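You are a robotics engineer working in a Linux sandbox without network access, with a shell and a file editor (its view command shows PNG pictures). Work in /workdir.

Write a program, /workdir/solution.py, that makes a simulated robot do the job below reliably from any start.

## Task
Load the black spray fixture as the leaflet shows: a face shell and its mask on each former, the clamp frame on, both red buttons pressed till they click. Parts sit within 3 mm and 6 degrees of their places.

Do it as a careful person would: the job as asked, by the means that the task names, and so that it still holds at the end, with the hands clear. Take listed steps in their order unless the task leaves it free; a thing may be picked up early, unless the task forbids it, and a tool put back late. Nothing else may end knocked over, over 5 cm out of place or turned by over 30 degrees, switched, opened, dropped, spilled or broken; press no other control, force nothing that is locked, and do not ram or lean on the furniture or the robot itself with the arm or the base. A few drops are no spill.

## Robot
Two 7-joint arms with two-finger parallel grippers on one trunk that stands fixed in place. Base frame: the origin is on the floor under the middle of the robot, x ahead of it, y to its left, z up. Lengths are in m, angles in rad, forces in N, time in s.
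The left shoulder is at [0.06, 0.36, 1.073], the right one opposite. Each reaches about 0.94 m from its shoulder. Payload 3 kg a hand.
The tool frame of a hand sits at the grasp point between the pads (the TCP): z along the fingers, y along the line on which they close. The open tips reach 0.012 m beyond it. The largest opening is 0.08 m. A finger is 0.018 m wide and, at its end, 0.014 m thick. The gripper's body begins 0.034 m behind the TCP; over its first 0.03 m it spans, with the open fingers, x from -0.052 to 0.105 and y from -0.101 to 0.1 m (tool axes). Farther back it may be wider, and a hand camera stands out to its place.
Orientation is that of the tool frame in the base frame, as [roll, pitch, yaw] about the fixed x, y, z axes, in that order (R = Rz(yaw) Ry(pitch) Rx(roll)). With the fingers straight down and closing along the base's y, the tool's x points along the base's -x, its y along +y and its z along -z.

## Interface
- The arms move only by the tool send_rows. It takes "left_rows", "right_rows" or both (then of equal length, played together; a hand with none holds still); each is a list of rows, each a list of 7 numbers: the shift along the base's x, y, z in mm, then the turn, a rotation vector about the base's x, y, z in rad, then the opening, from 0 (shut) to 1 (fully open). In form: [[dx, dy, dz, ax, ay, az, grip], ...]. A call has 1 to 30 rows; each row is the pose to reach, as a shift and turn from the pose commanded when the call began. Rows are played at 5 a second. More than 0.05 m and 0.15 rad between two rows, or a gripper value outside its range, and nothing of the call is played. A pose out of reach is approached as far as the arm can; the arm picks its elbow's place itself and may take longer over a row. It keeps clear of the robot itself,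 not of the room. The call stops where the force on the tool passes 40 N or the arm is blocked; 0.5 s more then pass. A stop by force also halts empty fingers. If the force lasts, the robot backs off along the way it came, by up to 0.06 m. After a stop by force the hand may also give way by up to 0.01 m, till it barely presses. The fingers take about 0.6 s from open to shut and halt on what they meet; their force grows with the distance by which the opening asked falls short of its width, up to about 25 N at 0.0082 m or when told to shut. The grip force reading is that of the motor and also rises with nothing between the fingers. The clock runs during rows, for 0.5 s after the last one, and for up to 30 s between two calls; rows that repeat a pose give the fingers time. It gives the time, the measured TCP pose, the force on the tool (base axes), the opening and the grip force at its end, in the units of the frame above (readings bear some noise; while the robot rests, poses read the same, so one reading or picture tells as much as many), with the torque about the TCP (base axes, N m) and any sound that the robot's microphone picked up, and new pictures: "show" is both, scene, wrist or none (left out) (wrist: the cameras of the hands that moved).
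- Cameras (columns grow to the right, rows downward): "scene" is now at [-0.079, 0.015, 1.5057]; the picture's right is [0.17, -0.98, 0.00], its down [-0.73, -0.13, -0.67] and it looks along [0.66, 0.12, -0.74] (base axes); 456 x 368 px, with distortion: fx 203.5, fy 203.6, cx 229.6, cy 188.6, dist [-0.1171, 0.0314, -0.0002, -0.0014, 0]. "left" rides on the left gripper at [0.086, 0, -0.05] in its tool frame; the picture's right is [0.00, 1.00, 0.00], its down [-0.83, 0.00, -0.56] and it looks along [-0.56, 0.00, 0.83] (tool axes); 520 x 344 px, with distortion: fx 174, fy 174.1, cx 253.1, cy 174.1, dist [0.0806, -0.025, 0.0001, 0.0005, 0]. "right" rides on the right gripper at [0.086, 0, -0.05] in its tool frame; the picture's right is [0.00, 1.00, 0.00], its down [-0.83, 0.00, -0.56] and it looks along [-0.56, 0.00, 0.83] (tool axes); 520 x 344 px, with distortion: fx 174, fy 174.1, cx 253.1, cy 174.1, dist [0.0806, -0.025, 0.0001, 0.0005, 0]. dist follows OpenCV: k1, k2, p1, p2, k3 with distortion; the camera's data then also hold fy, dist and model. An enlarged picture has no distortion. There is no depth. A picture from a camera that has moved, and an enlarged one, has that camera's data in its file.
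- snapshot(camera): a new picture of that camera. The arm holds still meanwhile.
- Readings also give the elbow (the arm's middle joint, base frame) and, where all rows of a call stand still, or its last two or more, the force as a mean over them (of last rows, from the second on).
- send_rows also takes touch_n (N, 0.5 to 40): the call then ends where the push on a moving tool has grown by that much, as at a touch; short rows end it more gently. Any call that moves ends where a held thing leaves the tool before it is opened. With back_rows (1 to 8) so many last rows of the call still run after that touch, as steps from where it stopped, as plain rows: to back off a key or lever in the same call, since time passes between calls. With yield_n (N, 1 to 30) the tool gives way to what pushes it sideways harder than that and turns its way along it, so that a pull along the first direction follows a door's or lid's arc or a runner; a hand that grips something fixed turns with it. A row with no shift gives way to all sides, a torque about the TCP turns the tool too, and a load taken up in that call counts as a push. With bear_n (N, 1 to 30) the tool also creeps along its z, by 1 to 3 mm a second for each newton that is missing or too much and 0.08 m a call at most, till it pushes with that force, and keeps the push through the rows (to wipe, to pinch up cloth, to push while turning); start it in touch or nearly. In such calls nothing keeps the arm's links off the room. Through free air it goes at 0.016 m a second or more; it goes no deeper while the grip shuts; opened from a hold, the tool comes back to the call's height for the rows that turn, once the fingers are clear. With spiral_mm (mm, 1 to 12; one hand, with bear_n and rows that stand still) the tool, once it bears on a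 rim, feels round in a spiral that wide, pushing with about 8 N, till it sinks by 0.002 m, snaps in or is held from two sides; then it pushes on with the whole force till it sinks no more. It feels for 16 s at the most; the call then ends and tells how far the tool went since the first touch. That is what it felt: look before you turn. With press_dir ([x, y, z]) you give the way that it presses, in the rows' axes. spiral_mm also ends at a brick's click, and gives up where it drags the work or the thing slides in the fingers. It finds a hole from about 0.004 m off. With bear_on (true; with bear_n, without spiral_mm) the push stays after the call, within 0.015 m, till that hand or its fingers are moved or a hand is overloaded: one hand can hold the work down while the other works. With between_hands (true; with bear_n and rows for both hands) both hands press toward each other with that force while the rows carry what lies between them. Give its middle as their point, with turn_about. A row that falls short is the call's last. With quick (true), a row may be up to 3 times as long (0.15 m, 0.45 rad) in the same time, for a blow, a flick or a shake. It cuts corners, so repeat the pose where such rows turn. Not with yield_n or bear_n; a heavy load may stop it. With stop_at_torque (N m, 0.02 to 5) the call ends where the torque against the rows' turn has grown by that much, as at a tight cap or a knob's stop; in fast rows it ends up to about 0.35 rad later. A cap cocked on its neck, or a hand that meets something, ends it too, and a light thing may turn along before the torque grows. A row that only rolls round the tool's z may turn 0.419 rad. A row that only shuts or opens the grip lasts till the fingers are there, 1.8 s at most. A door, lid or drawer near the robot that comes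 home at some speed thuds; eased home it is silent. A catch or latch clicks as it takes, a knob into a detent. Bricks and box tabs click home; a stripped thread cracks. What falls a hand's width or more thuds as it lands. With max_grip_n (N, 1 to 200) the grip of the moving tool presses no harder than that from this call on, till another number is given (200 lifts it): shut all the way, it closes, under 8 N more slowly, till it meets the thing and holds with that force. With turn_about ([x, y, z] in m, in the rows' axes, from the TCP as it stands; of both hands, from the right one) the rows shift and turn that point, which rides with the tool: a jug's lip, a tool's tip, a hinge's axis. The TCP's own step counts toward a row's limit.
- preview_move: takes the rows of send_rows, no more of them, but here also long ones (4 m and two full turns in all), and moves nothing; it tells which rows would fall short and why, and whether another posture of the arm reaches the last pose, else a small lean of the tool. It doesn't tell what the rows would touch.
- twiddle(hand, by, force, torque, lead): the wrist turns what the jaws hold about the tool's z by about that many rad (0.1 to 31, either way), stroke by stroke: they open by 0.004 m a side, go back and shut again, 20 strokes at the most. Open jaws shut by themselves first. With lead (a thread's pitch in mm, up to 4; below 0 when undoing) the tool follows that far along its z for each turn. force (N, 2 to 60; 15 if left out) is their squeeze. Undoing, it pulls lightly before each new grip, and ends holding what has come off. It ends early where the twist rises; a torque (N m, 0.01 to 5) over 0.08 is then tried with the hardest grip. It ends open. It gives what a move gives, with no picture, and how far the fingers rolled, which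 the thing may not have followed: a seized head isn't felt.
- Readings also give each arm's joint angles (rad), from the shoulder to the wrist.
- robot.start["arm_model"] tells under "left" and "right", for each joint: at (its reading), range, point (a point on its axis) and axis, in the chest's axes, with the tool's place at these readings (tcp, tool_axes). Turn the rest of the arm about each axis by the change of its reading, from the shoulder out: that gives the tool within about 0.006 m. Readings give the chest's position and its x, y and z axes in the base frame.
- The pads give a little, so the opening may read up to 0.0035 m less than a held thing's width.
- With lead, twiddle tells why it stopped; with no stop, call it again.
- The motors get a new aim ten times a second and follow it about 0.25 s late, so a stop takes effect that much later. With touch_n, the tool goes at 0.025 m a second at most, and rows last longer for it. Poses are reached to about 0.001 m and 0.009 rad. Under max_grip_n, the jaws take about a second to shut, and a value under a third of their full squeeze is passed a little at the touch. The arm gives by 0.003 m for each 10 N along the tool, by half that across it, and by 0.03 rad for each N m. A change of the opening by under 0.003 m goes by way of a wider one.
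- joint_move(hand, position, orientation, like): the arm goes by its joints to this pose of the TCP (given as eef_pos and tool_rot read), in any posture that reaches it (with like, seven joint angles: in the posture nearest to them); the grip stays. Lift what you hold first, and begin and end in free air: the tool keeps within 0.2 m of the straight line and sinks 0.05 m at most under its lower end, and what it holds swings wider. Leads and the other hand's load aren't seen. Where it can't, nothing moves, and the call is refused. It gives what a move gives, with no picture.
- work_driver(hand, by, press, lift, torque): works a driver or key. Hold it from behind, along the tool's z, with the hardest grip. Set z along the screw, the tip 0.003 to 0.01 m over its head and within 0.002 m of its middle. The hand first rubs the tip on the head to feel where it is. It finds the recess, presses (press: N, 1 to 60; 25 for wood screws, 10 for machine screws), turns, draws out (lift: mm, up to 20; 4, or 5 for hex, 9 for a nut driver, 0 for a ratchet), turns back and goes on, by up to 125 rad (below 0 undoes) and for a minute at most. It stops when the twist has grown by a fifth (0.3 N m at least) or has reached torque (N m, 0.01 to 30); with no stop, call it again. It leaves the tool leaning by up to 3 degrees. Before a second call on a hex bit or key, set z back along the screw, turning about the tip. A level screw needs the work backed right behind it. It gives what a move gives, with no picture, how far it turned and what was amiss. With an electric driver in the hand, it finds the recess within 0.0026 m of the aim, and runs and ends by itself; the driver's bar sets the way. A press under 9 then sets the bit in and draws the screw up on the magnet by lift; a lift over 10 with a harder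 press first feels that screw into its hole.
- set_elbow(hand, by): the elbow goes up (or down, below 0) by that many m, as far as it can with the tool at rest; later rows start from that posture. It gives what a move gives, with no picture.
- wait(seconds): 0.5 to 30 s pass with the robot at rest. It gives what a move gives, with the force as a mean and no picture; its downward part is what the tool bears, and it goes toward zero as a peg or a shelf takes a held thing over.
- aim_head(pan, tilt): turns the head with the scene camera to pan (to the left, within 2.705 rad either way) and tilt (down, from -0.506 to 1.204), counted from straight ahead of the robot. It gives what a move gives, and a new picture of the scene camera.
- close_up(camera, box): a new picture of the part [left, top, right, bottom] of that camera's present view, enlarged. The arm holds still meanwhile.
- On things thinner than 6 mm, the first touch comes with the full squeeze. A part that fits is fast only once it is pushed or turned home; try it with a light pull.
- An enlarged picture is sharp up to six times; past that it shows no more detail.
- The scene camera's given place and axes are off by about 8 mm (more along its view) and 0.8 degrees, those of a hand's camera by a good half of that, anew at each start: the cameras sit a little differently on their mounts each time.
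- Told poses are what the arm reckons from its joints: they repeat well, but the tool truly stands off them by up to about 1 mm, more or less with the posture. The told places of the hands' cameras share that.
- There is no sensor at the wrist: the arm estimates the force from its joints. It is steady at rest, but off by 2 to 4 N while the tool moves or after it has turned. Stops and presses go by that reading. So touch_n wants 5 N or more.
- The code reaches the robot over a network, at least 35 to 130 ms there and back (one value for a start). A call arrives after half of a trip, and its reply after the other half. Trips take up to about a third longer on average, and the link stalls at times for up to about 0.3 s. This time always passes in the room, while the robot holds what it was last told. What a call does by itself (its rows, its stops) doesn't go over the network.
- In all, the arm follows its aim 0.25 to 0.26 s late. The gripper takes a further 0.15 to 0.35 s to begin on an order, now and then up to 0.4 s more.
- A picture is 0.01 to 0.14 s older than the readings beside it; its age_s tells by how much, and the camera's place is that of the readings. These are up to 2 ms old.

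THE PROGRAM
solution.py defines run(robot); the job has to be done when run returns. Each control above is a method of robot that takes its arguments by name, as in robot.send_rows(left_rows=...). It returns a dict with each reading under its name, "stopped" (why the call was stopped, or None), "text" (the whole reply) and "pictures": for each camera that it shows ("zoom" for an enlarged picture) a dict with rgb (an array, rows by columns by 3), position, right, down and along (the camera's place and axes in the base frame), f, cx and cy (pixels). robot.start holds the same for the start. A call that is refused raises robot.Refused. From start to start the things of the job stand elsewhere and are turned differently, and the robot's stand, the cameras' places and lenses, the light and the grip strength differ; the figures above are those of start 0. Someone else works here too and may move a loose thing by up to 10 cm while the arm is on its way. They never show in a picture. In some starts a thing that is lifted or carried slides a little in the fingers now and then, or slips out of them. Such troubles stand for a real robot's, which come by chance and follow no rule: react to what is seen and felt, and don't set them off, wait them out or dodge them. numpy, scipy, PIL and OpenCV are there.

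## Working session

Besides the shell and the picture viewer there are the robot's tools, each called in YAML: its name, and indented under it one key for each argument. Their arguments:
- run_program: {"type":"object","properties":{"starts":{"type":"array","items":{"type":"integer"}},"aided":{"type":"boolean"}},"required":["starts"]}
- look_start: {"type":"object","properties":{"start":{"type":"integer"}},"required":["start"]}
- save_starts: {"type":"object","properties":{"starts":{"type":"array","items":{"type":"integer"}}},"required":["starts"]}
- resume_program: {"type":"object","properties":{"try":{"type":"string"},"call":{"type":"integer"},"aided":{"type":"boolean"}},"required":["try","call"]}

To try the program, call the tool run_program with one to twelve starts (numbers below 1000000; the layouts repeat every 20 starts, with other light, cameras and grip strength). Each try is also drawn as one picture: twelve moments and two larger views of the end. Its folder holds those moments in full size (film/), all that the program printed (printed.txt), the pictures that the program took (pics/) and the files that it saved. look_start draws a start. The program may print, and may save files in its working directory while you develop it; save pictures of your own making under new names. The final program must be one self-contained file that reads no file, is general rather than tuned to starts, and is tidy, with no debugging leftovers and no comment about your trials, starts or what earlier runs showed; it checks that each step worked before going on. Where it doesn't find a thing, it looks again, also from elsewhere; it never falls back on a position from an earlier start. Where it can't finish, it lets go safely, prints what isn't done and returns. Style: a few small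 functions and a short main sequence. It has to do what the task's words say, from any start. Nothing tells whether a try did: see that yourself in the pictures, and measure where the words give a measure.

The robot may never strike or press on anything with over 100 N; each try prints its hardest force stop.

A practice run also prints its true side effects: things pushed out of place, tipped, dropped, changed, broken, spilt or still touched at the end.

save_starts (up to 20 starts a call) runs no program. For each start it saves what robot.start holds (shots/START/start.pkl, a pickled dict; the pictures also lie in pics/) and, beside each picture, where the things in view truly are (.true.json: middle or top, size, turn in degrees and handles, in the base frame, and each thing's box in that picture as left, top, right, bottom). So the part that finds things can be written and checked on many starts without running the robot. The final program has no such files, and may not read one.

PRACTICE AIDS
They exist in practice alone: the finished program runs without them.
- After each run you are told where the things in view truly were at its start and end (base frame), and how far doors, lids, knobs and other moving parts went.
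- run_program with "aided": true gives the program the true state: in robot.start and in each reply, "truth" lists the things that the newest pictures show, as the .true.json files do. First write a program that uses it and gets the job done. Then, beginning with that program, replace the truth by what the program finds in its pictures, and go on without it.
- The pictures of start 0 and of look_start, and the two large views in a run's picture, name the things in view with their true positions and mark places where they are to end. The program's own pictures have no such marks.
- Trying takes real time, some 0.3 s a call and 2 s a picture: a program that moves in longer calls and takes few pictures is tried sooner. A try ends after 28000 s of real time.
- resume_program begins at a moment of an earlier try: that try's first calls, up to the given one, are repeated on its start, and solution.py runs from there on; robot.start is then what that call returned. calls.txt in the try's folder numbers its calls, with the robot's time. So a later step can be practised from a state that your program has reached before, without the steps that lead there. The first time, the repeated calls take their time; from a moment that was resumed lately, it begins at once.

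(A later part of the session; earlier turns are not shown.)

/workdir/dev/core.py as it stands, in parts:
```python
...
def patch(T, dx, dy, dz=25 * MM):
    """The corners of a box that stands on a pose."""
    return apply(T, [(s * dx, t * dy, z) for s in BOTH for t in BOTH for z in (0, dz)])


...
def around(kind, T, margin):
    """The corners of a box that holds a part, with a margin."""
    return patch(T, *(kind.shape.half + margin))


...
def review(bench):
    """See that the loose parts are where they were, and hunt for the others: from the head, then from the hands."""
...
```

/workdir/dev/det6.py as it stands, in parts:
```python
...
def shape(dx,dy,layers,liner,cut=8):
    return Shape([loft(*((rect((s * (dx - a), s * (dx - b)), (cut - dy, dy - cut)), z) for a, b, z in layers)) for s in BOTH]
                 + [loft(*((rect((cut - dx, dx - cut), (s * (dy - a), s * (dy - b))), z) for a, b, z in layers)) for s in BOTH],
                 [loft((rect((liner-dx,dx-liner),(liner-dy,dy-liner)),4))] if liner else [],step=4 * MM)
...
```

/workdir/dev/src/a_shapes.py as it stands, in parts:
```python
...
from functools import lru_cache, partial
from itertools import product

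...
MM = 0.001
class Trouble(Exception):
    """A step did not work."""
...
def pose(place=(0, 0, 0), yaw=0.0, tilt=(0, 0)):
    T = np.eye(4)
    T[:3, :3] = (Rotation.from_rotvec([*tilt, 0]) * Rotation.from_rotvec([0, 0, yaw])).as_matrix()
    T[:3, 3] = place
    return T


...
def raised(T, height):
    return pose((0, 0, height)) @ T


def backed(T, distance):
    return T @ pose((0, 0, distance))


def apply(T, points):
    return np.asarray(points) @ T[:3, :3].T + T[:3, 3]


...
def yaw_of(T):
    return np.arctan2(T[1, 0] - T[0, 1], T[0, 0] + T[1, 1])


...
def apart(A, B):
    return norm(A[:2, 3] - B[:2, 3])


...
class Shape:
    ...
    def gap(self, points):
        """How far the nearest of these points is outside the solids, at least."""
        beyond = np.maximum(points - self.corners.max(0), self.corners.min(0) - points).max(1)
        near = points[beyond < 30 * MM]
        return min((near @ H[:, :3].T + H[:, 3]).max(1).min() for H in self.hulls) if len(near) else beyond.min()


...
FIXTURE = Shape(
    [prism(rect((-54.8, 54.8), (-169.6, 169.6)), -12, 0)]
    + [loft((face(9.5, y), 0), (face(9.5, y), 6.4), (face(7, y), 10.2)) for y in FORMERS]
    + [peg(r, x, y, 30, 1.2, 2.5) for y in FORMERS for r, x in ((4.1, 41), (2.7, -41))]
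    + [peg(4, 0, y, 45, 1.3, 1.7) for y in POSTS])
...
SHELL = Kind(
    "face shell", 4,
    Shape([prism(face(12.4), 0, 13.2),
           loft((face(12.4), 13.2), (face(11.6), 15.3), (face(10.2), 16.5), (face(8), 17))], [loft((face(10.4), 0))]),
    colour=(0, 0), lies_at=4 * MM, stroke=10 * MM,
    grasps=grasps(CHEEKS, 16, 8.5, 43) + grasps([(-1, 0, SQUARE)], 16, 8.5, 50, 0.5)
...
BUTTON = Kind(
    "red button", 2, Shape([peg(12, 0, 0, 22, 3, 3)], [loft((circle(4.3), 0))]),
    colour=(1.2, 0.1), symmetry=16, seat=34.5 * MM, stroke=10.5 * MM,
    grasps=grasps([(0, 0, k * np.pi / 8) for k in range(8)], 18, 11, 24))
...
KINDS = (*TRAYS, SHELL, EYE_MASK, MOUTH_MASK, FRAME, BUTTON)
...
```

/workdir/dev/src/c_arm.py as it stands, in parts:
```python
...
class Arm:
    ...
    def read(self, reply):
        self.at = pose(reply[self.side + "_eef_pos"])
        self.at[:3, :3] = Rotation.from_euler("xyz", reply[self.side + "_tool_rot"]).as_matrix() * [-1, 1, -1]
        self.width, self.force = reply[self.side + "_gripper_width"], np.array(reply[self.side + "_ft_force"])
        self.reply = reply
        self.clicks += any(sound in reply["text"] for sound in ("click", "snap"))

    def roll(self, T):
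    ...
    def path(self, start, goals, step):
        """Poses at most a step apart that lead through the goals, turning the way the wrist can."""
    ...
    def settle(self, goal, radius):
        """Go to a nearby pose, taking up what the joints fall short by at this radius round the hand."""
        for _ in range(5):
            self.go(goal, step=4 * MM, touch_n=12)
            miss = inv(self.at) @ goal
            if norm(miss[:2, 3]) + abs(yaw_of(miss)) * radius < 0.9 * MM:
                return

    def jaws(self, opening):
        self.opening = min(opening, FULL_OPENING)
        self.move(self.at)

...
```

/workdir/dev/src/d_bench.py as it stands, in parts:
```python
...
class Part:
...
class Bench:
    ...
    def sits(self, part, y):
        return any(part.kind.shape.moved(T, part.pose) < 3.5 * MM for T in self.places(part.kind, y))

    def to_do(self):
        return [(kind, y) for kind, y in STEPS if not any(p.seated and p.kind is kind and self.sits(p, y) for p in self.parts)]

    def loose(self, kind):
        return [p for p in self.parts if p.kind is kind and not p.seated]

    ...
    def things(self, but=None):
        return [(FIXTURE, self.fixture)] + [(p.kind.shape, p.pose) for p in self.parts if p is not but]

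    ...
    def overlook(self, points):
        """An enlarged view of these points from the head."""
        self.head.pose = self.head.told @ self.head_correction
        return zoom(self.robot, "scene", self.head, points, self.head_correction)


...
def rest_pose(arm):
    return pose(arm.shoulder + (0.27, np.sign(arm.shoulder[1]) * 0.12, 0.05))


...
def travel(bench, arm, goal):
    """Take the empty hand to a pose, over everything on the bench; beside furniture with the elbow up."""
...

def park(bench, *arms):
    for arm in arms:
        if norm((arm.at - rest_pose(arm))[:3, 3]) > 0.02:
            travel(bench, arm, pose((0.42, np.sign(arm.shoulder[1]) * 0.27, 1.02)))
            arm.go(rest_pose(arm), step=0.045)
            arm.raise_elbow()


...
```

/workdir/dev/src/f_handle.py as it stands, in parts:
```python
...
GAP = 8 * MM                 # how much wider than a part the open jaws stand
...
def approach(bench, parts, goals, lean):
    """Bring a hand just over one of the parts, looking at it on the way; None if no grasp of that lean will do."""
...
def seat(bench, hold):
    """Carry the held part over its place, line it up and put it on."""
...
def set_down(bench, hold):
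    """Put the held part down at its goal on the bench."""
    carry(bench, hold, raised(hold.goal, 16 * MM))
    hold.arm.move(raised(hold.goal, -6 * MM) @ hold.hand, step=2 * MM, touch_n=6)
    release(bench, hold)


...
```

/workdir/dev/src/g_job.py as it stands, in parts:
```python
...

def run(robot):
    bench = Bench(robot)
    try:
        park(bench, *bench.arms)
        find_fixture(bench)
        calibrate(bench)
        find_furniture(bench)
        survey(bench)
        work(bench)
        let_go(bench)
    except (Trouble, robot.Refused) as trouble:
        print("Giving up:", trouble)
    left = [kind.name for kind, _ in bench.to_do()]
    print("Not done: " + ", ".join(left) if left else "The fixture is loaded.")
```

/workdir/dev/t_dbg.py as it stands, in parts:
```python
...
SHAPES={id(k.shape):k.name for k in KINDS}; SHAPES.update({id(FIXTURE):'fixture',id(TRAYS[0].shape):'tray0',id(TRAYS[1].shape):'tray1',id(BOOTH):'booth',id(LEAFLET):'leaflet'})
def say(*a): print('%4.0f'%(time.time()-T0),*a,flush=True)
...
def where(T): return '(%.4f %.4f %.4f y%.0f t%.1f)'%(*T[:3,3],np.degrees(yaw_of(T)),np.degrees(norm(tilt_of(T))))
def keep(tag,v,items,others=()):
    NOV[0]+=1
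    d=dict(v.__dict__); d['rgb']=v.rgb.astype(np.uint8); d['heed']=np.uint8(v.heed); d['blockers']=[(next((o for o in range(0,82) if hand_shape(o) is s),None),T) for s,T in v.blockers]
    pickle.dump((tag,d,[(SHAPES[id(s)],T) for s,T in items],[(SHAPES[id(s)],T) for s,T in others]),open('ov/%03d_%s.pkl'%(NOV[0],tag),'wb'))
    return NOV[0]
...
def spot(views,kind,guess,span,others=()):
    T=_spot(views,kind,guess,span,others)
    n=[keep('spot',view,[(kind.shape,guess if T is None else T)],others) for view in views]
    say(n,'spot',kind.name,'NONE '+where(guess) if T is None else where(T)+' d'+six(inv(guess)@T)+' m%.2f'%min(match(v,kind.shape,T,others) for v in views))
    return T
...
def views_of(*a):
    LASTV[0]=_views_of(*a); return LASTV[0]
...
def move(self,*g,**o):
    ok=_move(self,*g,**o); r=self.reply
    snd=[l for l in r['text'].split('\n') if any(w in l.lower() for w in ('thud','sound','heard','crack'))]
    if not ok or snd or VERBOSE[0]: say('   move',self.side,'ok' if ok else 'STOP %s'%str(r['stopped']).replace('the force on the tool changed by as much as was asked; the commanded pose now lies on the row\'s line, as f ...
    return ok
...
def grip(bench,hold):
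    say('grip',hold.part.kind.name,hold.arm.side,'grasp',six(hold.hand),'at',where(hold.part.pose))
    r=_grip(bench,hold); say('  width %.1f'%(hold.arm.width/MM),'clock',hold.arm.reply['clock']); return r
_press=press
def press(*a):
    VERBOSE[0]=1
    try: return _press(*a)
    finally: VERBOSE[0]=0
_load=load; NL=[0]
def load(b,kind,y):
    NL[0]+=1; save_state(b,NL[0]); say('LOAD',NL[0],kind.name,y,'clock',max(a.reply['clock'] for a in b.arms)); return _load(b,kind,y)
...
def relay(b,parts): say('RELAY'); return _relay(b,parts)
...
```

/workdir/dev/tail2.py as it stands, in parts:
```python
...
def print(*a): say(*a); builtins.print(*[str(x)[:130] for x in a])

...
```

```bash
cd /workdir/runs/$(ls /workdir/runs | tail -1); pwd; cut -c1-300 log.txt | head -64
```

```text
/workdir/runs/024_start13
   3    move right ok miss [0.0 0.0 0.0|-0.0 -0.0 -0.0] F [-0.8  0.3  1. ] w0.0 
   4    move right ok miss [0.4 -0.3 -0.6|0.0 -0.0 -0.1] F [0.3 0.  0.4] w0.0 
   5 before [{'name': 'blue clamp frame', 'centre': [0.49, 0.099, 0.788], 'yaw': -90.0, 'tilt': 0, 'foot_top_z': [0.781, 0.795]}, {'name': 'red clamp button', 'centre': [0.49, 0.252, 0.806], 'yaw': -116.0, 'tilt': 0, 'foot_top_z': [0.795, 0.817]}, {'name': 'red clamp button', 'centre': [0.49, -0.052
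   6    move right ok miss [0.2 0.5 0.9|0.0 0.0 0.0] F [ 0.  -0.2  0.9] w0.0 
  10    move right STOP stopped in row 17 (right hand): touch miss [-0.2 1.0 13.8|0.0 -0.0 -0.1] F [ 0.1 -0.4  0.6] w0.0 
  11 pressed [{'name': 'blue clamp frame', 'centre': [0.49, 0.099, 0.788], 'yaw': -90.0, 'tilt': 0, 'foot_top_z': [0.781, 0.795]}, {'name': 'red clamp button', 'centre': [0.49, 0.252, 0.806], 'yaw': -116.0, 'tilt': 0, 'foot_top_z': [0.795, 0.817]}, {'name': 'red clamp button', 'centre': [0.49, -0.05
  13    move right ok miss [0.1 -1.1 -0.4|-0.0 0.3 0.5] F [ 0.   0.1 -1.2] w0.0 
  14 after [{'name': 'blue clamp frame', 'centre': [0.49, 0.099, 0.788], 'yaw': -90.0, 'tilt': 0, 'foot_top_z': [0.781, 0.795]}, {'name': 'red clamp button', 'centre': [0.49, 0.252, 0.806], 'yaw': -116.0, 'tilt': 0, 'foot_top_z': [0.795, 0.817]}, {'name': 'red clamp button', 'centre': [0.49, -0.052,
  15    move right ok miss [-0.3 0.4 -0.1|0.0 -0.1 -0.1] F [-0.2  0.4 -1.6] w32.0 
  17    move right ok miss [0.3 0.3 -0.2|-0.1 0.3 -0.1] F [-1.  -0.3 -1.6] w32.0 
  18 round [{'name': 'blue clamp frame', 'centre': [0.49, 0.099, 0.788], 'yaw': -90.0, 'tilt': 0, 'foot_top_z': [0.781, 0.795]}, {'name': 'red clamp button', 'centre': [0.49, 0.252, 0.806], 'yaw': -116.0, 'tilt': 0, 'foot_top_z': [0.795, 0.817]}, {'name': 'red clamp button', 'centre': [0.49, -0.052,
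  19    move right ok miss [0.2 -0.2 0.2|0.1 -0.6 -0.0] F [ 0.6 -0.1 -1.4] w23.0 
  20 gripped [{'name': 'blue clamp frame', 'centre': [0.49, 0.099, 0.788], 'yaw': -90.0, 'tilt': 0, 'foot_top_z': [0.781, 0.795]}, {'name': 'red clamp button', 'centre': [0.49, 0.252, 0.806], 'yaw': -116.0, 'tilt': 0, 'foot_top_z': [0.795, 0.817]}, {'name': 'red clamp button', 'centre': [0.49, -0.05
  21    move right ok miss [-0.0 0.0 -1.2|-0.0 0.1 0.0] F [ 0.5  0.5 -4.2] w23.0 
  22 pull0 [{'name': 'blue clamp frame', 'centre': [0.49, 0.099, 0.788], 'yaw': -90.0, 'tilt': 0, 'foot_top_z': [0.781, 0.795]}, {'name': 'red clamp button', 'centre': [0.49, 0.252, 0.806], 'yaw': -116.0, 'tilt': 0, 'foot_top_z': [0.795, 0.817]}, {'name': 'red clamp button', 'centre': [0.49, -0.052,
  23    move right ok miss [-0.0 0.0 -1.2|0.0 -0.0 0.0] F [-0.1  0.9 -7.5] w23.0 
  24 pull1 [{'name': 'blue clamp frame', 'centre': [0.49, 0.099, 0.788], 'yaw': -90.0, 'tilt': 0, 'foot_top_z': [0.781, 0.795]}, {'name': 'red clamp button', 'centre': [0.49, 0.252, 0.806], 'yaw': -116.0, 'tilt': 0, 'foot_top_z': [0.795, 0.817]}, {'name': 'red clamp button', 'centre': [0.49, -0.052,
  26    move right ok miss [-0.2 0.2 2.9|0.1 -0.2 -0.1] F [ 1.6  0.8 -0.2] w23.0 ['heard: pop']
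  28 pull2 [{'name': 'blue clamp frame', 'centre': [0.49, 0.099, 0.788], 'yaw': -90.0, 'tilt': 0, 'foot_top_z': [0.781, 0.795]}, {'name': 'red clamp button', 'centre': [0.49, 0.252, 0.806], 'yaw': -116.0, 'tilt': 0, 'foot_top_z': [0.795, 0.817]}, {'name': 'red clamp button', 'centre': [0.49, -0.052,
  29    move right ok miss [-0.0 -0.1 -1.6|0.0 0.0 0.1] F [ 2.7  1.6 -1. ] w23.0 
  30 pull3 [{'name': 'blue clamp frame', 'centre': [0.49, 0.099, 0.788], 'yaw': -90.0, 'tilt': 0, 'foot_top_z': [0.781, 0.795]}, {'name': 'red clamp button', 'centre': [0.49, 0.252, 0.806], 'yaw': -116.0, 'tilt': 0, 'foot_top_z': [0.795, 0.817]}, {'name': 'red clamp button', 'centre': [0.49, -0.052,
  31    move right ok miss [-0.1 -0.1 -0.1|0.0 -0.0 0.0] F [ 2.8  1.2 -1.6] w23.0 
  32 pull4 [{'name': 'blue clamp frame', 'centre': [0.49, 0.099, 0.788], 'yaw': -90.0, 'tilt': 0, 'foot_top_z': [0.781, 0.795]}, {'name': 'red clamp button', 'centre': [0.49, 0.252, 0.806], 'yaw': -116.0, 'tilt': 0, 'foot_top_z': [0.795, 0.817]}, {'name': 'red clamp button', 'centre': [0.49, -0.052,
  33    move right ok miss [-0.1 -0.0 -0.1|0.0 -0.0 0.0] F [ 3.8  1.  -2.6] w23.0 
  35 pull5 [{'name': 'blue clamp frame', 'centre': [0.49, 0.099, 0.788], 'yaw': -90.0, 'tilt': 0, 'foot_top_z': [0.781, 0.795]}, {'name': 'red clamp button', 'centre': [0.49, 0.252, 0.806], 'yaw': -116.0, 'tilt': 0, 'foot_top_z': [0.795, 0.817]}, {'name': 'red clamp button', 'centre': [0.49, -0.052,
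  36    move right ok miss [1.3 0.1 1.1|-0.1 0.2 0.0] F [-0.1  0.7 -0.6] w32.0 
  37    move right ok miss [-1.8 -0.4 0.5|0.0 0.2 -0.1] F [ 0.2  1.1 -1.8] w32.0 
  38    move right ok miss [0.0 0.3 -0.3|0.0 0.2 -0.2] F [ 1.3  1.2 -0.5] w32.0 
  40    move right ok miss [0.1 0.7 0.0|-0.1 -0.2 0.1] F [-1.   0.9 -0.8] w32.0 
  42    move left ok miss [-0.0 -0.0 -0.0|-0.0 0.1 0.0] F [-0.6  0.5 -1.3] w0.0 
  44    move left ok miss [-0.4 -0.0 -0.5|-0.2 0.0 -0.1] F [-1.9  0.4 -0.4] w0.0 
  45 before [{'name': 'blue clamp frame', 'centre': [0.49, 0.099, 0.788], 'yaw': -90.0, 'tilt': 0, 'foot_top_z': [0.781, 0.795]}, {'name': 'red clamp button', 'centre': [0.49, 0.252, 0.806], 'yaw': -116.0, 'tilt': 0, 'foot_top_z': [0.795, 0.817]}, {'name': 'red clamp button', 'centre': [0.49, -0.052
  46    move left ok miss [0.4 -0.1 0.3|0.3 -0.0 -0.1] F [ 2.1  0.4 -0.1] w0.0 
  48    move left STOP stopped in row 16 (left hand): touch miss [0.8 -0.0 13.1|0.3 -0.0 -0.1] F [-0.7  1.6  2. ] w0.0 
  50 pressed [{'name': 'blue clamp frame', 'centre': [0.49, 0.099, 0.788], 'yaw': -90.0, 'tilt': 0, 'foot_top_z': [0.781, 0.795]}, {'name': 'red clamp button', 'centre': [0.49, 0.252, 0.806], 'yaw': -116.0, 'tilt': 0, 'foot_top_z': [0.795, 0.817]}, {'name': 'red clamp button', 'centre': [0.49, -0.05
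  50    move left ok miss [-0.6 0.1 -0.5|-0.2 -0.0 0.4] F [-1.7  0.3 -0.6] w0.0 
  51 after [{'name': 'blue clamp frame', 'centre': [0.49, 0.099, 0.788], 'yaw': -90.0, 'tilt': 0, 'foot_top_z': [0.781, 0.795]}, {'name': 'red clamp button', 'centre': [0.49, 0.252, 0.806], 'yaw': -116.0, 'tilt': 0, 'foot_top_z': [0.795, 0.817]}, {'name': 'red clamp button', 'centre': [0.49, -0.052,
  52    move left ok miss [-0.0 -0.1 -0.0|0.0 0.0 -0.0] F [-1.   0.8  0.1] w32.0 
  54    move left ok miss [-0.5 0.2 0.1|-0.2 0.0 -0.1] F [-0.8  0.5  2.4] w32.0 
  55 round [{'name': 'blue clamp frame', 'centre': [0.49, 0.099, 0.788], 'yaw': -90.0, 'tilt': 0, 'foot_top_z': [0.781, 0.795]}, {'name': 'red clamp button', 'centre': [0.49, 0.252, 0.806], 'yaw': -116.0, 'tilt': 0, 'foot_top_z': [0.795, 0.817]}, {'name': 'red clamp button', 'centre': [0.49, -0.052,
  56    move left ok miss [0.0 0.0 0.0|0.0 0.0 -0.0] F [-0.6  0.   2.4] w23.0 
  57 gripped [{'name': 'blue clamp frame', 'centre': [0.49, 0.099, 0.788], 'yaw': -90.0, 'tilt': 0, 'foot_top_z': [0.781, 0.795]}, {'name': 'red clamp button', 'centre': [0.49, 0.252, 0.806], 'yaw': -116.0, 'tilt': 0, 'foot_top_z': [0.795, 0.817]}, {'name': 'red clamp button', 'centre': [0.49, -0.05
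  58    move left ok miss [0.0 0.0 -1.2|0.0 0.0 -0.0] F [ 0.3 -0.2 -0.8] w23.0 
  59 pull0 [{'name': 'blue clamp frame', 'centre': [0.49, 0.099, 0.788], 'yaw': -90.0, 'tilt': 0, 'foot_top_z': [0.781, 0.795]}, {'name': 'red clamp button', 'centre': [0.49, 0.252, 0.806], 'yaw': -116.0, 'tilt': 0, 'foot_top_z': [0.795, 0.817]}, {'name': 'red clamp button', 'centre': [0.49, -0.052,
  60    move left ok miss [0.0 0.0 -1.2|0.0 0.0 -0.0] F [ 0.1 -0.6 -3.9] w23.0 
  61 pull1 [{'name': 'blue clamp frame', 'centre': [0.49, 0.099, 0.788], 'yaw': -90.0, 'tilt': 0, 'foot_top_z': [0.781, 0.795]}, {'name': 'red clamp button', 'centre': [0.49, 0.252, 0.806], 'yaw': -116.0, 'tilt': 0, 'foot_top_z': [0.795, 0.817]}, {'name': 'red clamp button', 'centre': [0.49, -0.052,
  62    move left ok miss [0.0 0.0 -1.2|0.0 0.0 -0.0] F [ 0.3 -0.8 -7. ] w23.0 
  63 pull2 [{'name': 'blue clamp frame', 'centre': [0.49, 0.099, 0.788], 'yaw': -90.0, 'tilt': 0, 'foot_top_z': [0.781, 0.795]}, {'name': 'red clamp button', 'centre': [0.49, 0.252, 0.806], 'yaw': -116.0, 'tilt': 0, 'foot_top_z': [0.795, 0.817]}, {'name': 'red clamp button', 'centre': [0.49, -0.052,
  65    move left ok miss [0.7 -0.3 3.6|0.0 0.0 -0.0] F [-1.5  1.3  0.4] w23.0 ['heard: pop']
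  66 pull3 [{'name': 'blue clamp frame', 'centre': [0.49, 0.099, 0.788], 'yaw': -90.0, 'tilt': 0, 'foot_top_z': [0.781, 0.795]}, {'name': 'red clamp button', 'centre': [0.49, 0.252, 0.811], 'yaw': -116.0, 'tilt': 0, 'foot_top_z': [0.8, 0.822]}, {'name': 'red clamp button', 'centre': [0.49, -0.052, 0
  67    move left ok miss [-0.3 -0.0 -0.0|0.0 0.0 -0.0] F [0.  0.6 0. ] w23.0 
  68 pull4 [{'name': 'blue clamp frame', 'centre': [0.49, 0.099, 0.788], 'yaw': -90.0, 'tilt': 0, 'foot_top_z': [0.781, 0.795]}, {'name': 'red clamp button', 'centre': [0.49, 0.252, 0.812], 'yaw': -116.0, 'tilt': 0, 'foot_top_z': [0.801, 0.823]}, {'name': 'red clamp button', 'centre': [0.49, -0.052,
  69    move left ok miss [0.0 0.0 -0.2|0.0 0.0 -0.0] F [-0.5  0.1 -0.3] w23.0 
  69 pull5 [{'name': 'blue clamp frame', 'centre': [0.49, 0.099, 0.788], 'yaw': -90.0, 'tilt': 0, 'foot_top_z': [0.781, 0.795]}, {'name': 'red clamp button', 'centre': [0.49, 0.252, 0.813], 'yaw': -116.0, 'tilt': 0, 'foot_top_z': [0.802, 0.824]}, {'name': 'red clamp button', 'centre': [0.49, -0.052,
  71    move left ok miss [0.0 -0.1 0.1|0.0 0.0 -0.0] F [-0.4  0.  -0.8] w32.0 
  72    move left ok miss [0.0 -0.0 0.2|-0.2 0.0 -0.1] F [-0.9  2.1 -0.5] w32.0 
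```

```bash
cd /workdir/runs/024_start13; python3 - <<'E'
import re
for l in open('log.txt'):
    if 'centre' in l:
        print(l.split()[1],re.findall(r"button', 'centre': \[[^\]]*?, ([-\d.]+, [\d.]+)\], 'yaw': [-\d.]+, 'tilt': (\d+), 'foot_top_z': (\[.*?\])",l))
E
```

```text
before [('0.252, 0.806', '0', '[0.795, 0.817]'), ('-0.052, 0.808', '0', '[0.797, 0.819]')]
pressed [('0.252, 0.806', '0', '[0.795, 0.817]'), ('-0.052, 0.808', '0', '[0.797, 0.819]')]
after [('0.252, 0.806', '0', '[0.795, 0.817]'), ('-0.052, 0.808', '0', '[0.797, 0.819]')]
round [('0.252, 0.806', '0', '[0.795, 0.817]'), ('-0.052, 0.808', '0', '[0.797, 0.819]')]
gripped [('0.252, 0.806', '0', '[0.795, 0.817]'), ('-0.052, 0.808', '0', '[0.797, 0.819]')]
pull0 [('0.252, 0.806', '0', '[0.795, 0.817]'), ('-0.052, 0.808', '0', '[0.797, 0.819]')]
pull1 [('0.252, 0.806', '0', '[0.795, 0.817]'), ('-0.052, 0.808', '0', '[0.797, 0.819]')]
pull2 [('0.252, 0.806', '0', '[0.795, 0.817]'), ('-0.052, 0.811', '0', '[0.8, 0.822]')]
pull3 [('0.252, 0.806', '0', '[0.795, 0.817]'), ('-0.052, 0.811', '0', '[0.8, 0.822]')]
pull4 [('0.252, 0.806', '0', '[0.795, 0.817]'), ('-0.052, 0.812', '0', '[0.801, 0.823]')]
pull5 [('0.252, 0.806', '0', '[0.795, 0.817]'), ('-0.052, 0.813', '0', '[0.802, 0.824]')]
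before [('0.252, 0.806', '0', '[0.795, 0.817]'), ('-0.052, 0.808', '0', '[0.797, 0.819]')]
pressed [('0.252, 0.806', '0', '[0.795, 0.817]'), ('-0.052, 0.808', '0', '[0.797, 0.819]')]
after [('0.252, 0.806', '0', '[0.795, 0.817]'), ('-0.052, 0.808', '0', '[0.797, 0.819]')]
round [('0.252, 0.806', '0', '[0.795, 0.817]'), ('-0.052, 0.808', '0', '[0.797, 0.819]')]
gripped [('0.252, 0.806', '0', '[0.795, 0.817]'), ('-0.052, 0.808', '0', '[0.797, 0.819]')]
pull0 [('0.252, 0.806', '0', '[0.795, 0.817]'), ('-0.052, 0.808', '0', '[0.797, 0.819]')]
pull1 [('0.252, 0.806', '0', '[0.795, 0.817]'), ('-0.052, 0.808', '0', '[0.797, 0.819]')]
pull2 [('0.252, 0.806', '0', '[0.795, 0.817]'), ('-0.052, 0.808', '0', '[0.797, 0.819]')]
pull3 [('0.252, 0.811', '0', '[0.8, 0.822]'), ('-0.052, 0.808', '0', '[0.797, 0.819]')]
pull4 [('0.252, 0.812', '0', '[0.801, 0.823]'), ('-0.052, 0.808', '0', '[0.797, 0.819]')]
pull5 [('0.252, 0.813', '0', '[0.802, 0.824]'), ('-0.052, 0.808', '0', '[0.797, 0.819]')]
```

```bash
cd /workdir/dev; python3 - <<'E'
p='src/a_shapes.py'; s=open(p).read()
s=s.replace('from itertools import product','from itertools import groupby, product')
open(p,'w').write(s)
p='src/c_arm.py'; s=open(p).read()
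s=s.replace('''        self.clicks += any(sound in reply["text"] for sound in ("click", "snap"))
''','''        self.clicks += any(sound in reply["text"] for sound in ("click", "snap")) - ("pop" in reply["text"])
''')
open(p,'w').write(s)
p='src/d_bench.py'; s=open(p).read()
s=s.replace('''def park(bench, *arms):
    for arm in arms:
        if norm((arm.at - rest_pose(arm))[:3, 3]) > 0.02:
''','''def is_parked(arm):
    return norm((arm.at - rest_pose(arm))[:3, 3]) < 0.02


def park(bench, *arms):
    for arm in arms:
        if not is_parked(arm):
''')
open(p,'w').write(s)
p='src/f_handle.py'; s=open(p).read()
a=s.index('def press(')
s=s[:a]+'''def press(bench, button):
    """Push a button down with the shut fingertips till it has clicked."""
    arm = min(bench.arms, key=lambda a: apart(a.at, button.pose))
    top = pose(apply(button.pose, (0, 0, 34 * MM)), yaw_of(arm.at))
    arm.jaws(0)
    travel(bench, arm, raised(top, 10 * MM))
    for force in (18, 32):
        arm.settle(raised(top, 4 * MM), 0)
        arm.move(raised(top, -6 * MM - force * 0.4 * MM), step=1.2 * MM, touch_n=force)
        arm.go(raised(top, 20 * MM), step=0.01)
        if sum(a.clicks for a in bench.arms) > sum(p.seated and p.kind is BUTTON for p in bench.parts):
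            return
    raise Trouble("a button did not click")
'''
open(p,'w').write(s)
p='src/g_job.py'; s=open(p).read()
a=s.index('def load('); b=s.index('def run(')
s=s[:a]+'''def put_on(bench, kind, y):
    """Put a part of this kind on its place, and see that it sits. One that lies on the fixture goes first."""
    parts = [p for p in bench.loose(kind) if FIXTURE.gap(apply(inv(bench.fixture) @ p.pose, kind.shape.points)) < 20 * MM]
    parts, places = parts or bench.loose(kind), bench.places(kind, y)
    if not parts:
        raise Trouble(f"no {kind.name} was found")
    hold = approach(bench, parts, places, 0.3) or approach(bench, relay(bench, parts), places, 0.3)
    if hold is None:
        raise Trouble(f"no hand can take the {kind.name} to its place")
    grip(bench, hold)
    seat(bench, hold)
    views = views_of(bench, hold.arm, kind, around(kind, hold.goal, 10 * MM))
    seen = spot(views, kind, hold.goal, 4 * MM, bench.things(but=hold.part))
    if seen is None or not bench.sits(Part(kind, seen), y):
        raise Trouble(f"the {kind.name} does not sit right")
    hold.part.pose = hold.goal
    return hold.part


def load(bench, kind, y):
    """Do one step of the leaflet; tells whether a part had to be brought for it."""
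    there = next((p for p in bench.loose(kind) if bench.sits(p, y)), None)
    part = there or put_on(bench, kind, y)
    if kind is BUTTON:
        press(bench, part)
    part.seated = True
    return there is None


def inspect(bench):
    """See from the head that the parts on the fixture are still there, but for shells under their masks."""
    park(bench, *bench.arms)
    view = bench.overlook(patch(bench.fixture, 0.07, 0.19))
    seated = [p for p in bench.parts if p.seated]
    for part in seated:
        covered = part.kind is SHELL and sum(apart(p.pose, part.pose) < 10 * MM for p in seated) > 1
        if not covered and match(view, part.kind.shape, part.pose, bench.things(but=part), blur=MM) < 0.35:
            bench.parts.remove(part)
            raise Trouble(f"a {part.kind.name} is no longer in its place")


def let_go(bench):
    """Take the empty hands away, and put back what is held."""
    hold, bench.hold = bench.hold if bench.hold and bench.hold.arm.width > 3 * MM else None, None
    for arm in bench.arms:
        if not is_parked(arm) and not (hold and arm is hold.arm):
            arm.jaws(max(arm.opening, arm.width + GAP))
            arm.move(backed(arm.at, 35 * MM), step=0.01)
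            park(bench, arm)
    if hold:
        hold.grasp.flaw += 1
        set_down(bench, replace(hold, goal=hold.origin))
        park(bench, hold.arm)


def work(bench):
    """Load the parts layer by layer; after a mishap, let go and look for them anew."""
    for attempt in range(12):
        try:
            if attempt or any(map(bench.lacks, KINDS)):
                let_go(bench)
                review(bench)
            for _, layer in groupby(bench.to_do(), key=lambda step: step[0].seat):
                if sum(load(bench, kind, y) for kind, y in layer):
                    inspect(bench)
            return
        except (Trouble, bench.robot.Refused) as trouble:
            print("Trouble:", trouble)


'''+s[b:]
open(p,'w').write(s)
p='t_dbg.py'; s=open(p).read()
s+='''_inspect=inspect
def inspect(b):
    global match
    M=match; out=[]; V=[]
    def match(v,shape,*a,**k): r=M(v,shape,*a,**k); out.append('%s %.2f'%(SHAPES[id(shape)][:5],r)); V[:]=[v]; return r
    try: return _inspect(b)
    finally: match=M; say('INSPECT',[keep('insp',v,b.seated()) for v in V],*out)
_choose=choose
def choose(*a):
    t=time.time(); r=_choose(*a)
    if time.time()-t>3: say('  choose took %.0f s'%(time.time()-t))
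    return r
'''
open(p,'w').write(s)
open('t_drop.py','w').write('''
RNG=np.random.default_rng(int(time.time()*1000)%100000); DROPS=[0]
PDROP={'face shell':0.15,'brass eye mask':0.35,'steel mouth mask':0.35,'clamp frame':0.4,'red button':0.4}
_carry=carry
def carry(b,hold,goal):
    arm=hold.arm
    if DROPS[0]>=3 or hold.origin is hold.goal or FIXTURE.gap(apply(inv(b.fixture),[hold.goal[:3,3]]))>0.03 or RNG.random()>PDROP[hold.part.kind.name]: return _carry(b,hold,goal)
    DROPS[0]+=1
    def go(*goals,**o):
        del arm.go
        ps=arm.path(arm.at,goals,o['step']); k=RNG.integers(3,len(ps)); 
        if k>3: arm.move(*ps[:k-3],step=0.02)
        rows=[[*((T-arm.at)[:3,3]/MM),*Rotation.from_matrix(T[:3,:3]@arm.at[:3,:3].T).as_rotvec(),0 if i<1 else 1] for i,T in enumerate(ps[k-3:k+3])]
        arm.read(b.robot.send_rows(**{arm.side+'_rows':np.array(rows).tolist()})); say('DROP',hold.part.kind.name,k,len(ps),where(arm.at))
        arm.opening=0.08; arm.move(raised(arm.at,0.02)); arm.jaws(0)
        raise Trouble('injected drop')
    arm.go=go
    return _carry(b,hold,goal)
''')
E
cat t_dbg.py quiet.py > tail.py; ./build.sh tail.py; grep -n '"pop"\|pop' /workdir/runs/024_start13/calls.txt | head -3; python3 -c "
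import pickle;d=pickle.load(open('/workdir/shots/0/start.pkl','rb'));print(d['text'])" | grep -o -i "[a-z]*pop[a-z]*\|[a-z]*snap[a-z]*\|[a-z]*click[a-z]*" | sort | uniq -c
```

```text
(no output)
```

run_program:
  starts: [2,12,4,9]

```text
start 2: the program ran to its end; ended at 472 s after 293 calls; force stops 0; side effects: none; picture: runs/025_start2/film.png
truly, at the start (base frame, m): white face shell middle [0.45, -0.156, 0.762], turned 39.0 degrees; brass eye mask middle [0.508, 0.35, 0.762], turned -159.0 degrees; white face shell middle [0.477, -0.228, 0.762], turned -95.0 degrees; brass eye mask middle [0.688, 0.475, 0.765], turned -87.0 degrees; white face shell middle [0.546, -0.147, 0.762], turned -88.0 degrees; steel mouth mask middle [0.57, 0.465, 0.765], turned -88.0 degrees; white face shell middle [0.558, -0.215, 0.762], turned -60.0 degrees; steel mouth mask middle [0.695, 0.391, 0.765], turned -83.0 degrees; blue clamp frame middle [0.679, 0.132, 0.769], turned -82.0 degrees; red clamp button middle [0.737, -0.068, 0.761], turned -44.0 degrees; red clamp button middle [0.759, -0.195, 0.761], turned 167.0 degrees; wooden rest middle [0.679, 0.132, 0.756], turned -82.0 degrees; tray of face shells middle [0.512, -0.188, 0.757], turned -80.0 degrees; masking leaflet middle [0.883, 0.066, 0.883], turned -90.0 degrees; steel paint mask with 9 windows middle [0.35, 0.2, 0.76], turned -104.0 degrees
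truly, at the end (base frame, m): white face shell middle [0.539, -0.002, 0.77], turned -90.0 degrees; brass eye mask middle [0.54, 0.134, 0.777], turned -90.0 degrees; white face shell middle [0.539, 0.134, 0.77], turned -90.0 degrees; brass eye mask middle [0.54, 0.202, 0.777], turned -90.0 degrees; white face shell middle [0.539, 0.066, 0.77], turned -90.0 degrees; steel mouth mask middle [0.54, -0.002, 0.777], turned -90.0 degrees; white face shell middle [0.539, 0.202, 0.77], turned -91.0 degrees; steel mouth mask middle [0.54, 0.066, 0.777], turned -90.0 degrees; blue clamp frame middle [0.54, 0.1, 0.788], turned -90.0 degrees; red clamp button middle [0.54, -0.052, 0.808], turned -44.0 degrees; red clamp button middle [0.54, 0.252, 0.806], turned 171.0 degrees; red stop button of the right fume booth middle [0.458, 0.598, 0.985], slid to -0.0 (shut 0.0, open 0.004); green start button of the right fume booth middle [0.458, 0.604, 0.898], slid to -0.0 (shut 0.0, open 0.004); fan speed knob of the right fume booth middle [0.455, 0.598, 0.82], turned to 0.0 degrees (shut 0.0, open 120.0); steel paint mask with 15 windows middle [0.36, 0.45, 0.761], turned -84.0 degrees; small red tray middle [0.318, 0.71, 0.764], turned -86.0 degrees
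truly, parts that move: red stop button of the right fume booth slides from 0 (shut) to 4 (open) mm: -0 at the start, -0 to -0 on the way, -0 at the end; green start button of the right fume booth slides from 0 (shut) to 4 (open) mm: -0 at the start, -0 to -0 on the way, -0 at the end; fan speed knob of the right fume booth turns from 0 (shut) to 120 (open) degrees: 0 at the start, 0 to 0 on the way, 0 at the end
The fixture is loaded.

start 12: the program ran to its end; ended at 450 s after 284 calls; force stops 0; side effects: none; picture: runs/025_start12/film.png
truly, at the start (base frame, m): white face shell middle [0.508, -0.146, 0.762], turned -78.0 degrees; brass eye mask middle [0.617, 0.383, 0.765], turned -101.0 degrees; white face shell middle [0.508, -0.214, 0.762], turned -105.0 degrees; brass eye mask middle [0.743, 0.475, 0.765], turned -87.0 degrees; white face shell middle [0.59, -0.146, 0.762], turned -98.0 degrees; steel mouth mask middle [0.625, 0.465, 0.765], turned -88.0 degrees; white face shell middle [0.605, -0.222, 0.762], turned -118.0 degrees; steel mouth mask middle [0.746, 0.356, 0.765], turned 101.0 degrees; blue clamp frame middle [0.733, 0.13, 0.769], turned -85.0 degrees; red clamp button middle [0.723, -0.145, 0.761], turned 48.0 degrees; red clamp button middle [0.398, -0.175, 0.761], turned -177.0 degrees; tray of face shells middle [0.55, -0.18, 0.757], turned -90.0 degrees; wooden rest middle [0.733, 0.13, 0.756], turned -85.0 degrees; tray of face masks middle [0.688, 0.428, 0.757], turned -85.0 degrees; steel paint mask with 9 windows middle [0.4, 0.2, 0.76], turned -104.0 degrees; red stop button of the right fume booth middle [0.508, 0.598, 0.985], slid to -0.0 (shut 0.0, open 0.004)
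truly, at the end (base frame, m): white face shell middle [0.589, 0.202, 0.77], turned -90.0 degrees; brass eye mask middle [0.59, 0.134, 0.777], turned -90.0 degrees; white face shell middle [0.589, 0.134, 0.77], turned -89.0 degrees; brass eye mask middle [0.59, 0.202, 0.777], turned -90.0 degrees; white face shell middle [0.589, 0.066, 0.77], turned -90.0 degrees; steel mouth mask middle [0.59, -0.002, 0.777], turned -90.0 degrees; white face shell middle [0.589, -0.002, 0.77], turned -90.0 degrees; steel mouth mask middle [0.59, 0.066, 0.777], turned -90.0 degrees; blue clamp frame middle [0.59, 0.1, 0.788], turned -90.0 degrees; red clamp button middle [0.59, -0.052, 0.808], turned 50.0 degrees; red clamp button middle [0.59, 0.252, 0.808], turned -177.0 degrees; green start button of the right fume booth middle [0.508, 0.604, 0.898], slid to -0.0 (shut 0.0, open 0.004); steel paint mask with 15 windows middle [0.41, 0.45, 0.761], turned -84.0 degrees; fan speed knob of the right fume booth middle [0.505, 0.598, 0.82], turned to 0.0 degrees (shut 0.0, open 120.0); small red tray middle [0.368, 0.71, 0.764], turned -86.0 degrees
truly, parts that move: red stop button of the right fume booth slides from 0 (shut) to 4 (open) mm: -0 at the start, -0 to -0 on the way, -0 at the end; green start button of the right fume booth slides from 0 (shut) to 4 (open) mm: -0 at the start, -0 to -0 on the way, -0 at the end; fan speed knob of the right fume booth turns from 0 (shut) to 120 (open) degrees: 0 at the start, 0 to 0 on the way, 0 at the end
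The fixture is loaded.

start 4: the program ran to its end; ended at 459 s after 321 calls; force stops 0; side effects: none; picture: runs/025_start4/film.png
truly, at the start (base frame, m): white face shell middle [0.509, -0.161, 0.762], turned -78.0 degrees; brass eye mask middle [0.613, 0.398, 0.765], turned -87.0 degrees; white face shell middle [0.509, -0.229, 0.762], turned -105.0 degrees; brass eye mask middle [0.732, 0.481, 0.765], turned -92.0 degrees; white face shell middle [0.591, -0.161, 0.762], turned -98.0 degrees; steel mouth mask middle [0.597, 0.515, 0.765], turned -86.0 degrees; white face shell middle [0.591, -0.229, 0.762], turned -70.0 degrees; steel mouth mask middle [0.747, 0.393, 0.765], turned -88.0 degrees; blue clamp frame middle [0.697, 0.125, 0.769], turned -91.0 degrees; red clamp button middle [0.696, -0.231, 0.761], turned 137.0 degrees; red clamp button middle [0.692, -0.077, 0.761], turned -128.0 degrees; steel paint mask with 9 windows middle [0.4, 0.2, 0.76], turned -104.0 degrees; wooden rest middle [0.697, 0.125, 0.756], turned -91.0 degrees; tray of face shells middle [0.551, -0.195, 0.757], turned -90.0 degrees; steel paint mask with 15 windows middle [0.41, 0.45, 0.761], turned -84.0 degrees; tray of face masks middle [0.673, 0.439, 0.757], turned -90.0 degrees
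truly, at the end (base frame, m): white face shell middle [0.589, 0.066, 0.77], turned -90.0 degrees; brass eye mask middle [0.59, 0.202, 0.777], turned -90.0 degrees; white face shell middle [0.589, 0.202, 0.77], turned -91.0 degrees; brass eye mask middle [0.59, 0.134, 0.777], turned -90.0 degrees; white face shell middle [0.589, -0.002, 0.77], turned -90.0 degrees; steel mouth mask middle [0.598, 0.515, 0.765], turned -86.0 degrees; white face shell middle [0.589, 0.134, 0.77], turned -90.0 degrees; steel mouth mask middle [0.59, 0.066, 0.777], turned -90.0 degrees; blue clamp frame middle [0.697, 0.125, 0.769], turned -91.0 degrees; red clamp button middle [0.696, -0.231, 0.761], turned 137.0 degrees; red clamp button middle [0.692, -0.077, 0.761], turned -128.0 degrees; red stop button of the right fume booth middle [0.508, 0.598, 0.985], slid to -0.0 (shut 0.0, open 0.004); green start button of the right fume booth middle [0.508, 0.604, 0.898], slid to -0.0 (shut 0.0, open 0.004); fan speed knob of the right fume booth middle [0.505, 0.598, 0.82], turned to 0.0 degrees (shut 0.0, open 120.0); steel paint mask with 15 windows middle [0.41, 0.45, 0.761], turned -84.0 degrees; small red tray middle [0.368, 0.71, 0.764], turned -86.0 degrees
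truly, parts that move: red stop button of the right fume booth slides from 0 (shut) to 4 (open) mm: -0 at the start, -0 to -0 on the way, -0 at the end; green start button of the right fume booth slides from 0 (shut) to 4 (open) mm: -0 at the start, -0 to -0 on the way, -0 at the end; fan speed knob of the right fume booth turns from 0 (shut) to 120 (open) degrees: 0 at the start, 0 to 0 on the way, 0 at the end
Trouble: a face shell is not where it was
Trouble: the steel mouth mask is not in the hand as it was gripped
Trouble: no hand can take the steel mouth mask
Trouble: no hand can take the steel mouth mask
Trouble: no hand can take the steel mouth mask
Trouble: no hand can take the steel mouth mask
Trouble: no hand can take the steel mouth mask
Trouble: no hand can take the steel mouth mask
Trouble: no hand can take the steel mouth mask
Trouble: no hand can take the steel mouth mask
Trouble: no hand can take the steel mouth mask
Trouble: no hand can take the steel mouth mask
Not done: steel mouth mask, clamp frame, red button, red button

start 9: the program ran to its end; ended at 844 s after 402 calls; force stops 12, the hardest at 56 N; side effects: none; picture: runs/025_start9/film.png
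truly, at the start (base frame, m): white face shell middle [0.481, -0.157, 0.762], turned 0.0 degrees; brass eye mask middle [0.575, 0.4, 0.765], turned -93.0 degrees; white face shell middle [0.471, -0.226, 0.762], turned -102.0 degrees; brass eye mask middle [0.702, 0.471, 0.765], turned -98.0 degrees; white face shell middle [0.549, -0.154, 0.762], turned -95.0 degrees; steel mouth mask middle [0.584, 0.484, 0.765], turned -99.0 degrees; white face shell middle [0.553, -0.223, 0.762], turned -67.0 degrees; steel mouth mask middle [0.693, 0.388, 0.765], turned -94.0 degrees; blue clamp frame middle [0.665, 0.144, 0.769], turned -100.0 degrees; red clamp button middle [0.644, -0.129, 0.761], turned 11.0 degrees; red clamp button middle [0.367, -0.233, 0.761], turned 47.0 degrees; tray of face shells middle [0.511, -0.19, 0.757], turned -87.0 degrees; wooden rest middle [0.665, 0.144, 0.756], turned -100.0 degrees; masking leaflet middle [0.895, 0.072, 0.883], turned -99.0 degrees; tray of face masks middle [0.639, 0.436, 0.757], turned -96.0 degrees; steel paint mask with 9 windows middle [0.35, 0.2, 0.76], turned -104.0 degrees
truly, at the end (base frame, m): white face shell middle [0.54, 0.202, 0.77], turned -90.0 degrees; brass eye mask middle [0.54, 0.202, 0.777], turned -90.0 degrees; white face shell middle [0.539, -0.002, 0.77], turned -90.0 degrees; brass eye mask middle [0.702, 0.471, 0.765], turned -98.0 degrees; white face shell middle [0.539, 0.066, 0.77], turned -91.0 degrees; steel mouth mask middle [0.584, 0.484, 0.765], turned -99.0 degrees; white face shell middle [0.539, 0.134, 0.77], turned -90.0 degrees; steel mouth mask middle [0.693, 0.388, 0.765], turned -94.0 degrees; blue clamp frame middle [0.665, 0.144, 0.769], turned -100.0 degrees; red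 clamp button middle [0.644, -0.129, 0.761], turned 11.0 degrees; red clamp button middle [0.367, -0.233, 0.761], turned 47.0 degrees; red stop button of the right fume booth middle [0.458, 0.598, 0.985], slid to -0.0 (shut 0.0, open 0.004); green start button of the right fume booth middle [0.458, 0.604, 0.898], slid to -0.0 (shut 0.0, open 0.004); fan speed knob of the right fume booth middle [0.455, 0.598, 0.82], turned to 0.0 degrees (shut 0.0, open 120.0); steel paint mask with 15 windows middle [0.36, 0.45, 0.761], turned -84.0 degrees; small red tray middle [0.318, 0.71, 0.764], turned -86.0 degrees
truly, parts that move: red stop button of the right fume booth slides from 0 (shut) to 4 (open) mm: -0 at the start, -0 to -0 on the way, -0 at the end; green start button of the right fume booth slides from 0 (shut) to 4 (open) mm: -0 at the start, -0 to -0 on the way, -0 at the end; fan speed knob of the right fume booth turns from 0 (shut) to 120 (open) degrees: 0 at the start, 0 to 0 on the way, 0 at the end
Trouble: the left arm was stopped (stopped in row 12 (left hand): the force on the tool passed its limit at 50 N (the readings are from aft
Trouble: the left arm was stopped (stopped in row 15 (left hand): the force on the tool passed its limit at 40 N (the readings are from aft
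Trouble: the left arm was stopped (stopped in row 15 (left hand): the force on the tool passed its limit at 41 N (the readings are from aft
Trouble: the left arm was stopped (stopped in row 15 (left hand): the force on the tool passed its limit at 56 N (the readings are from aft
Trouble: the left arm was stopped (stopped in row 15 (left hand): the force on the tool passed its limit at 56 N (the readings are from aft
Trouble: the left arm was stopped (stopped in row 15 (left hand): the force on the tool passed its limit at 40 N (the readings are from aft
Trouble: the left arm was stopped (stopped in row 14 (left hand): the force on the tool passed its limit at 40 N (the readings are from aft
Trouble: the left arm was stopped (stopped in row 15 (left hand): the force on the tool passed its limit at 40 N (the readings are from aft
Trouble: the left arm was stopped (stopped in row 15 (left hand): the force on the tool passed its limit at 44 N (the readings are from aft
Trouble: the left arm was stopped (stopped in row 15 (left hand): the force on the tool passed its limit at 42 N (the readings are from aft
Trouble: the left arm was stopped (stopped in row 15 (left hand): the force on the tool passed its limit at 40 N (the readings are from aft
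Trouble: the left arm was stopped (stopped in row 15 (left hand): the force on the tool passed its limit at 43 N (the readings are from aft
Not done: brass eye mask, steel mouth mask, steel mouth mask, clamp frame, red button, red button
```

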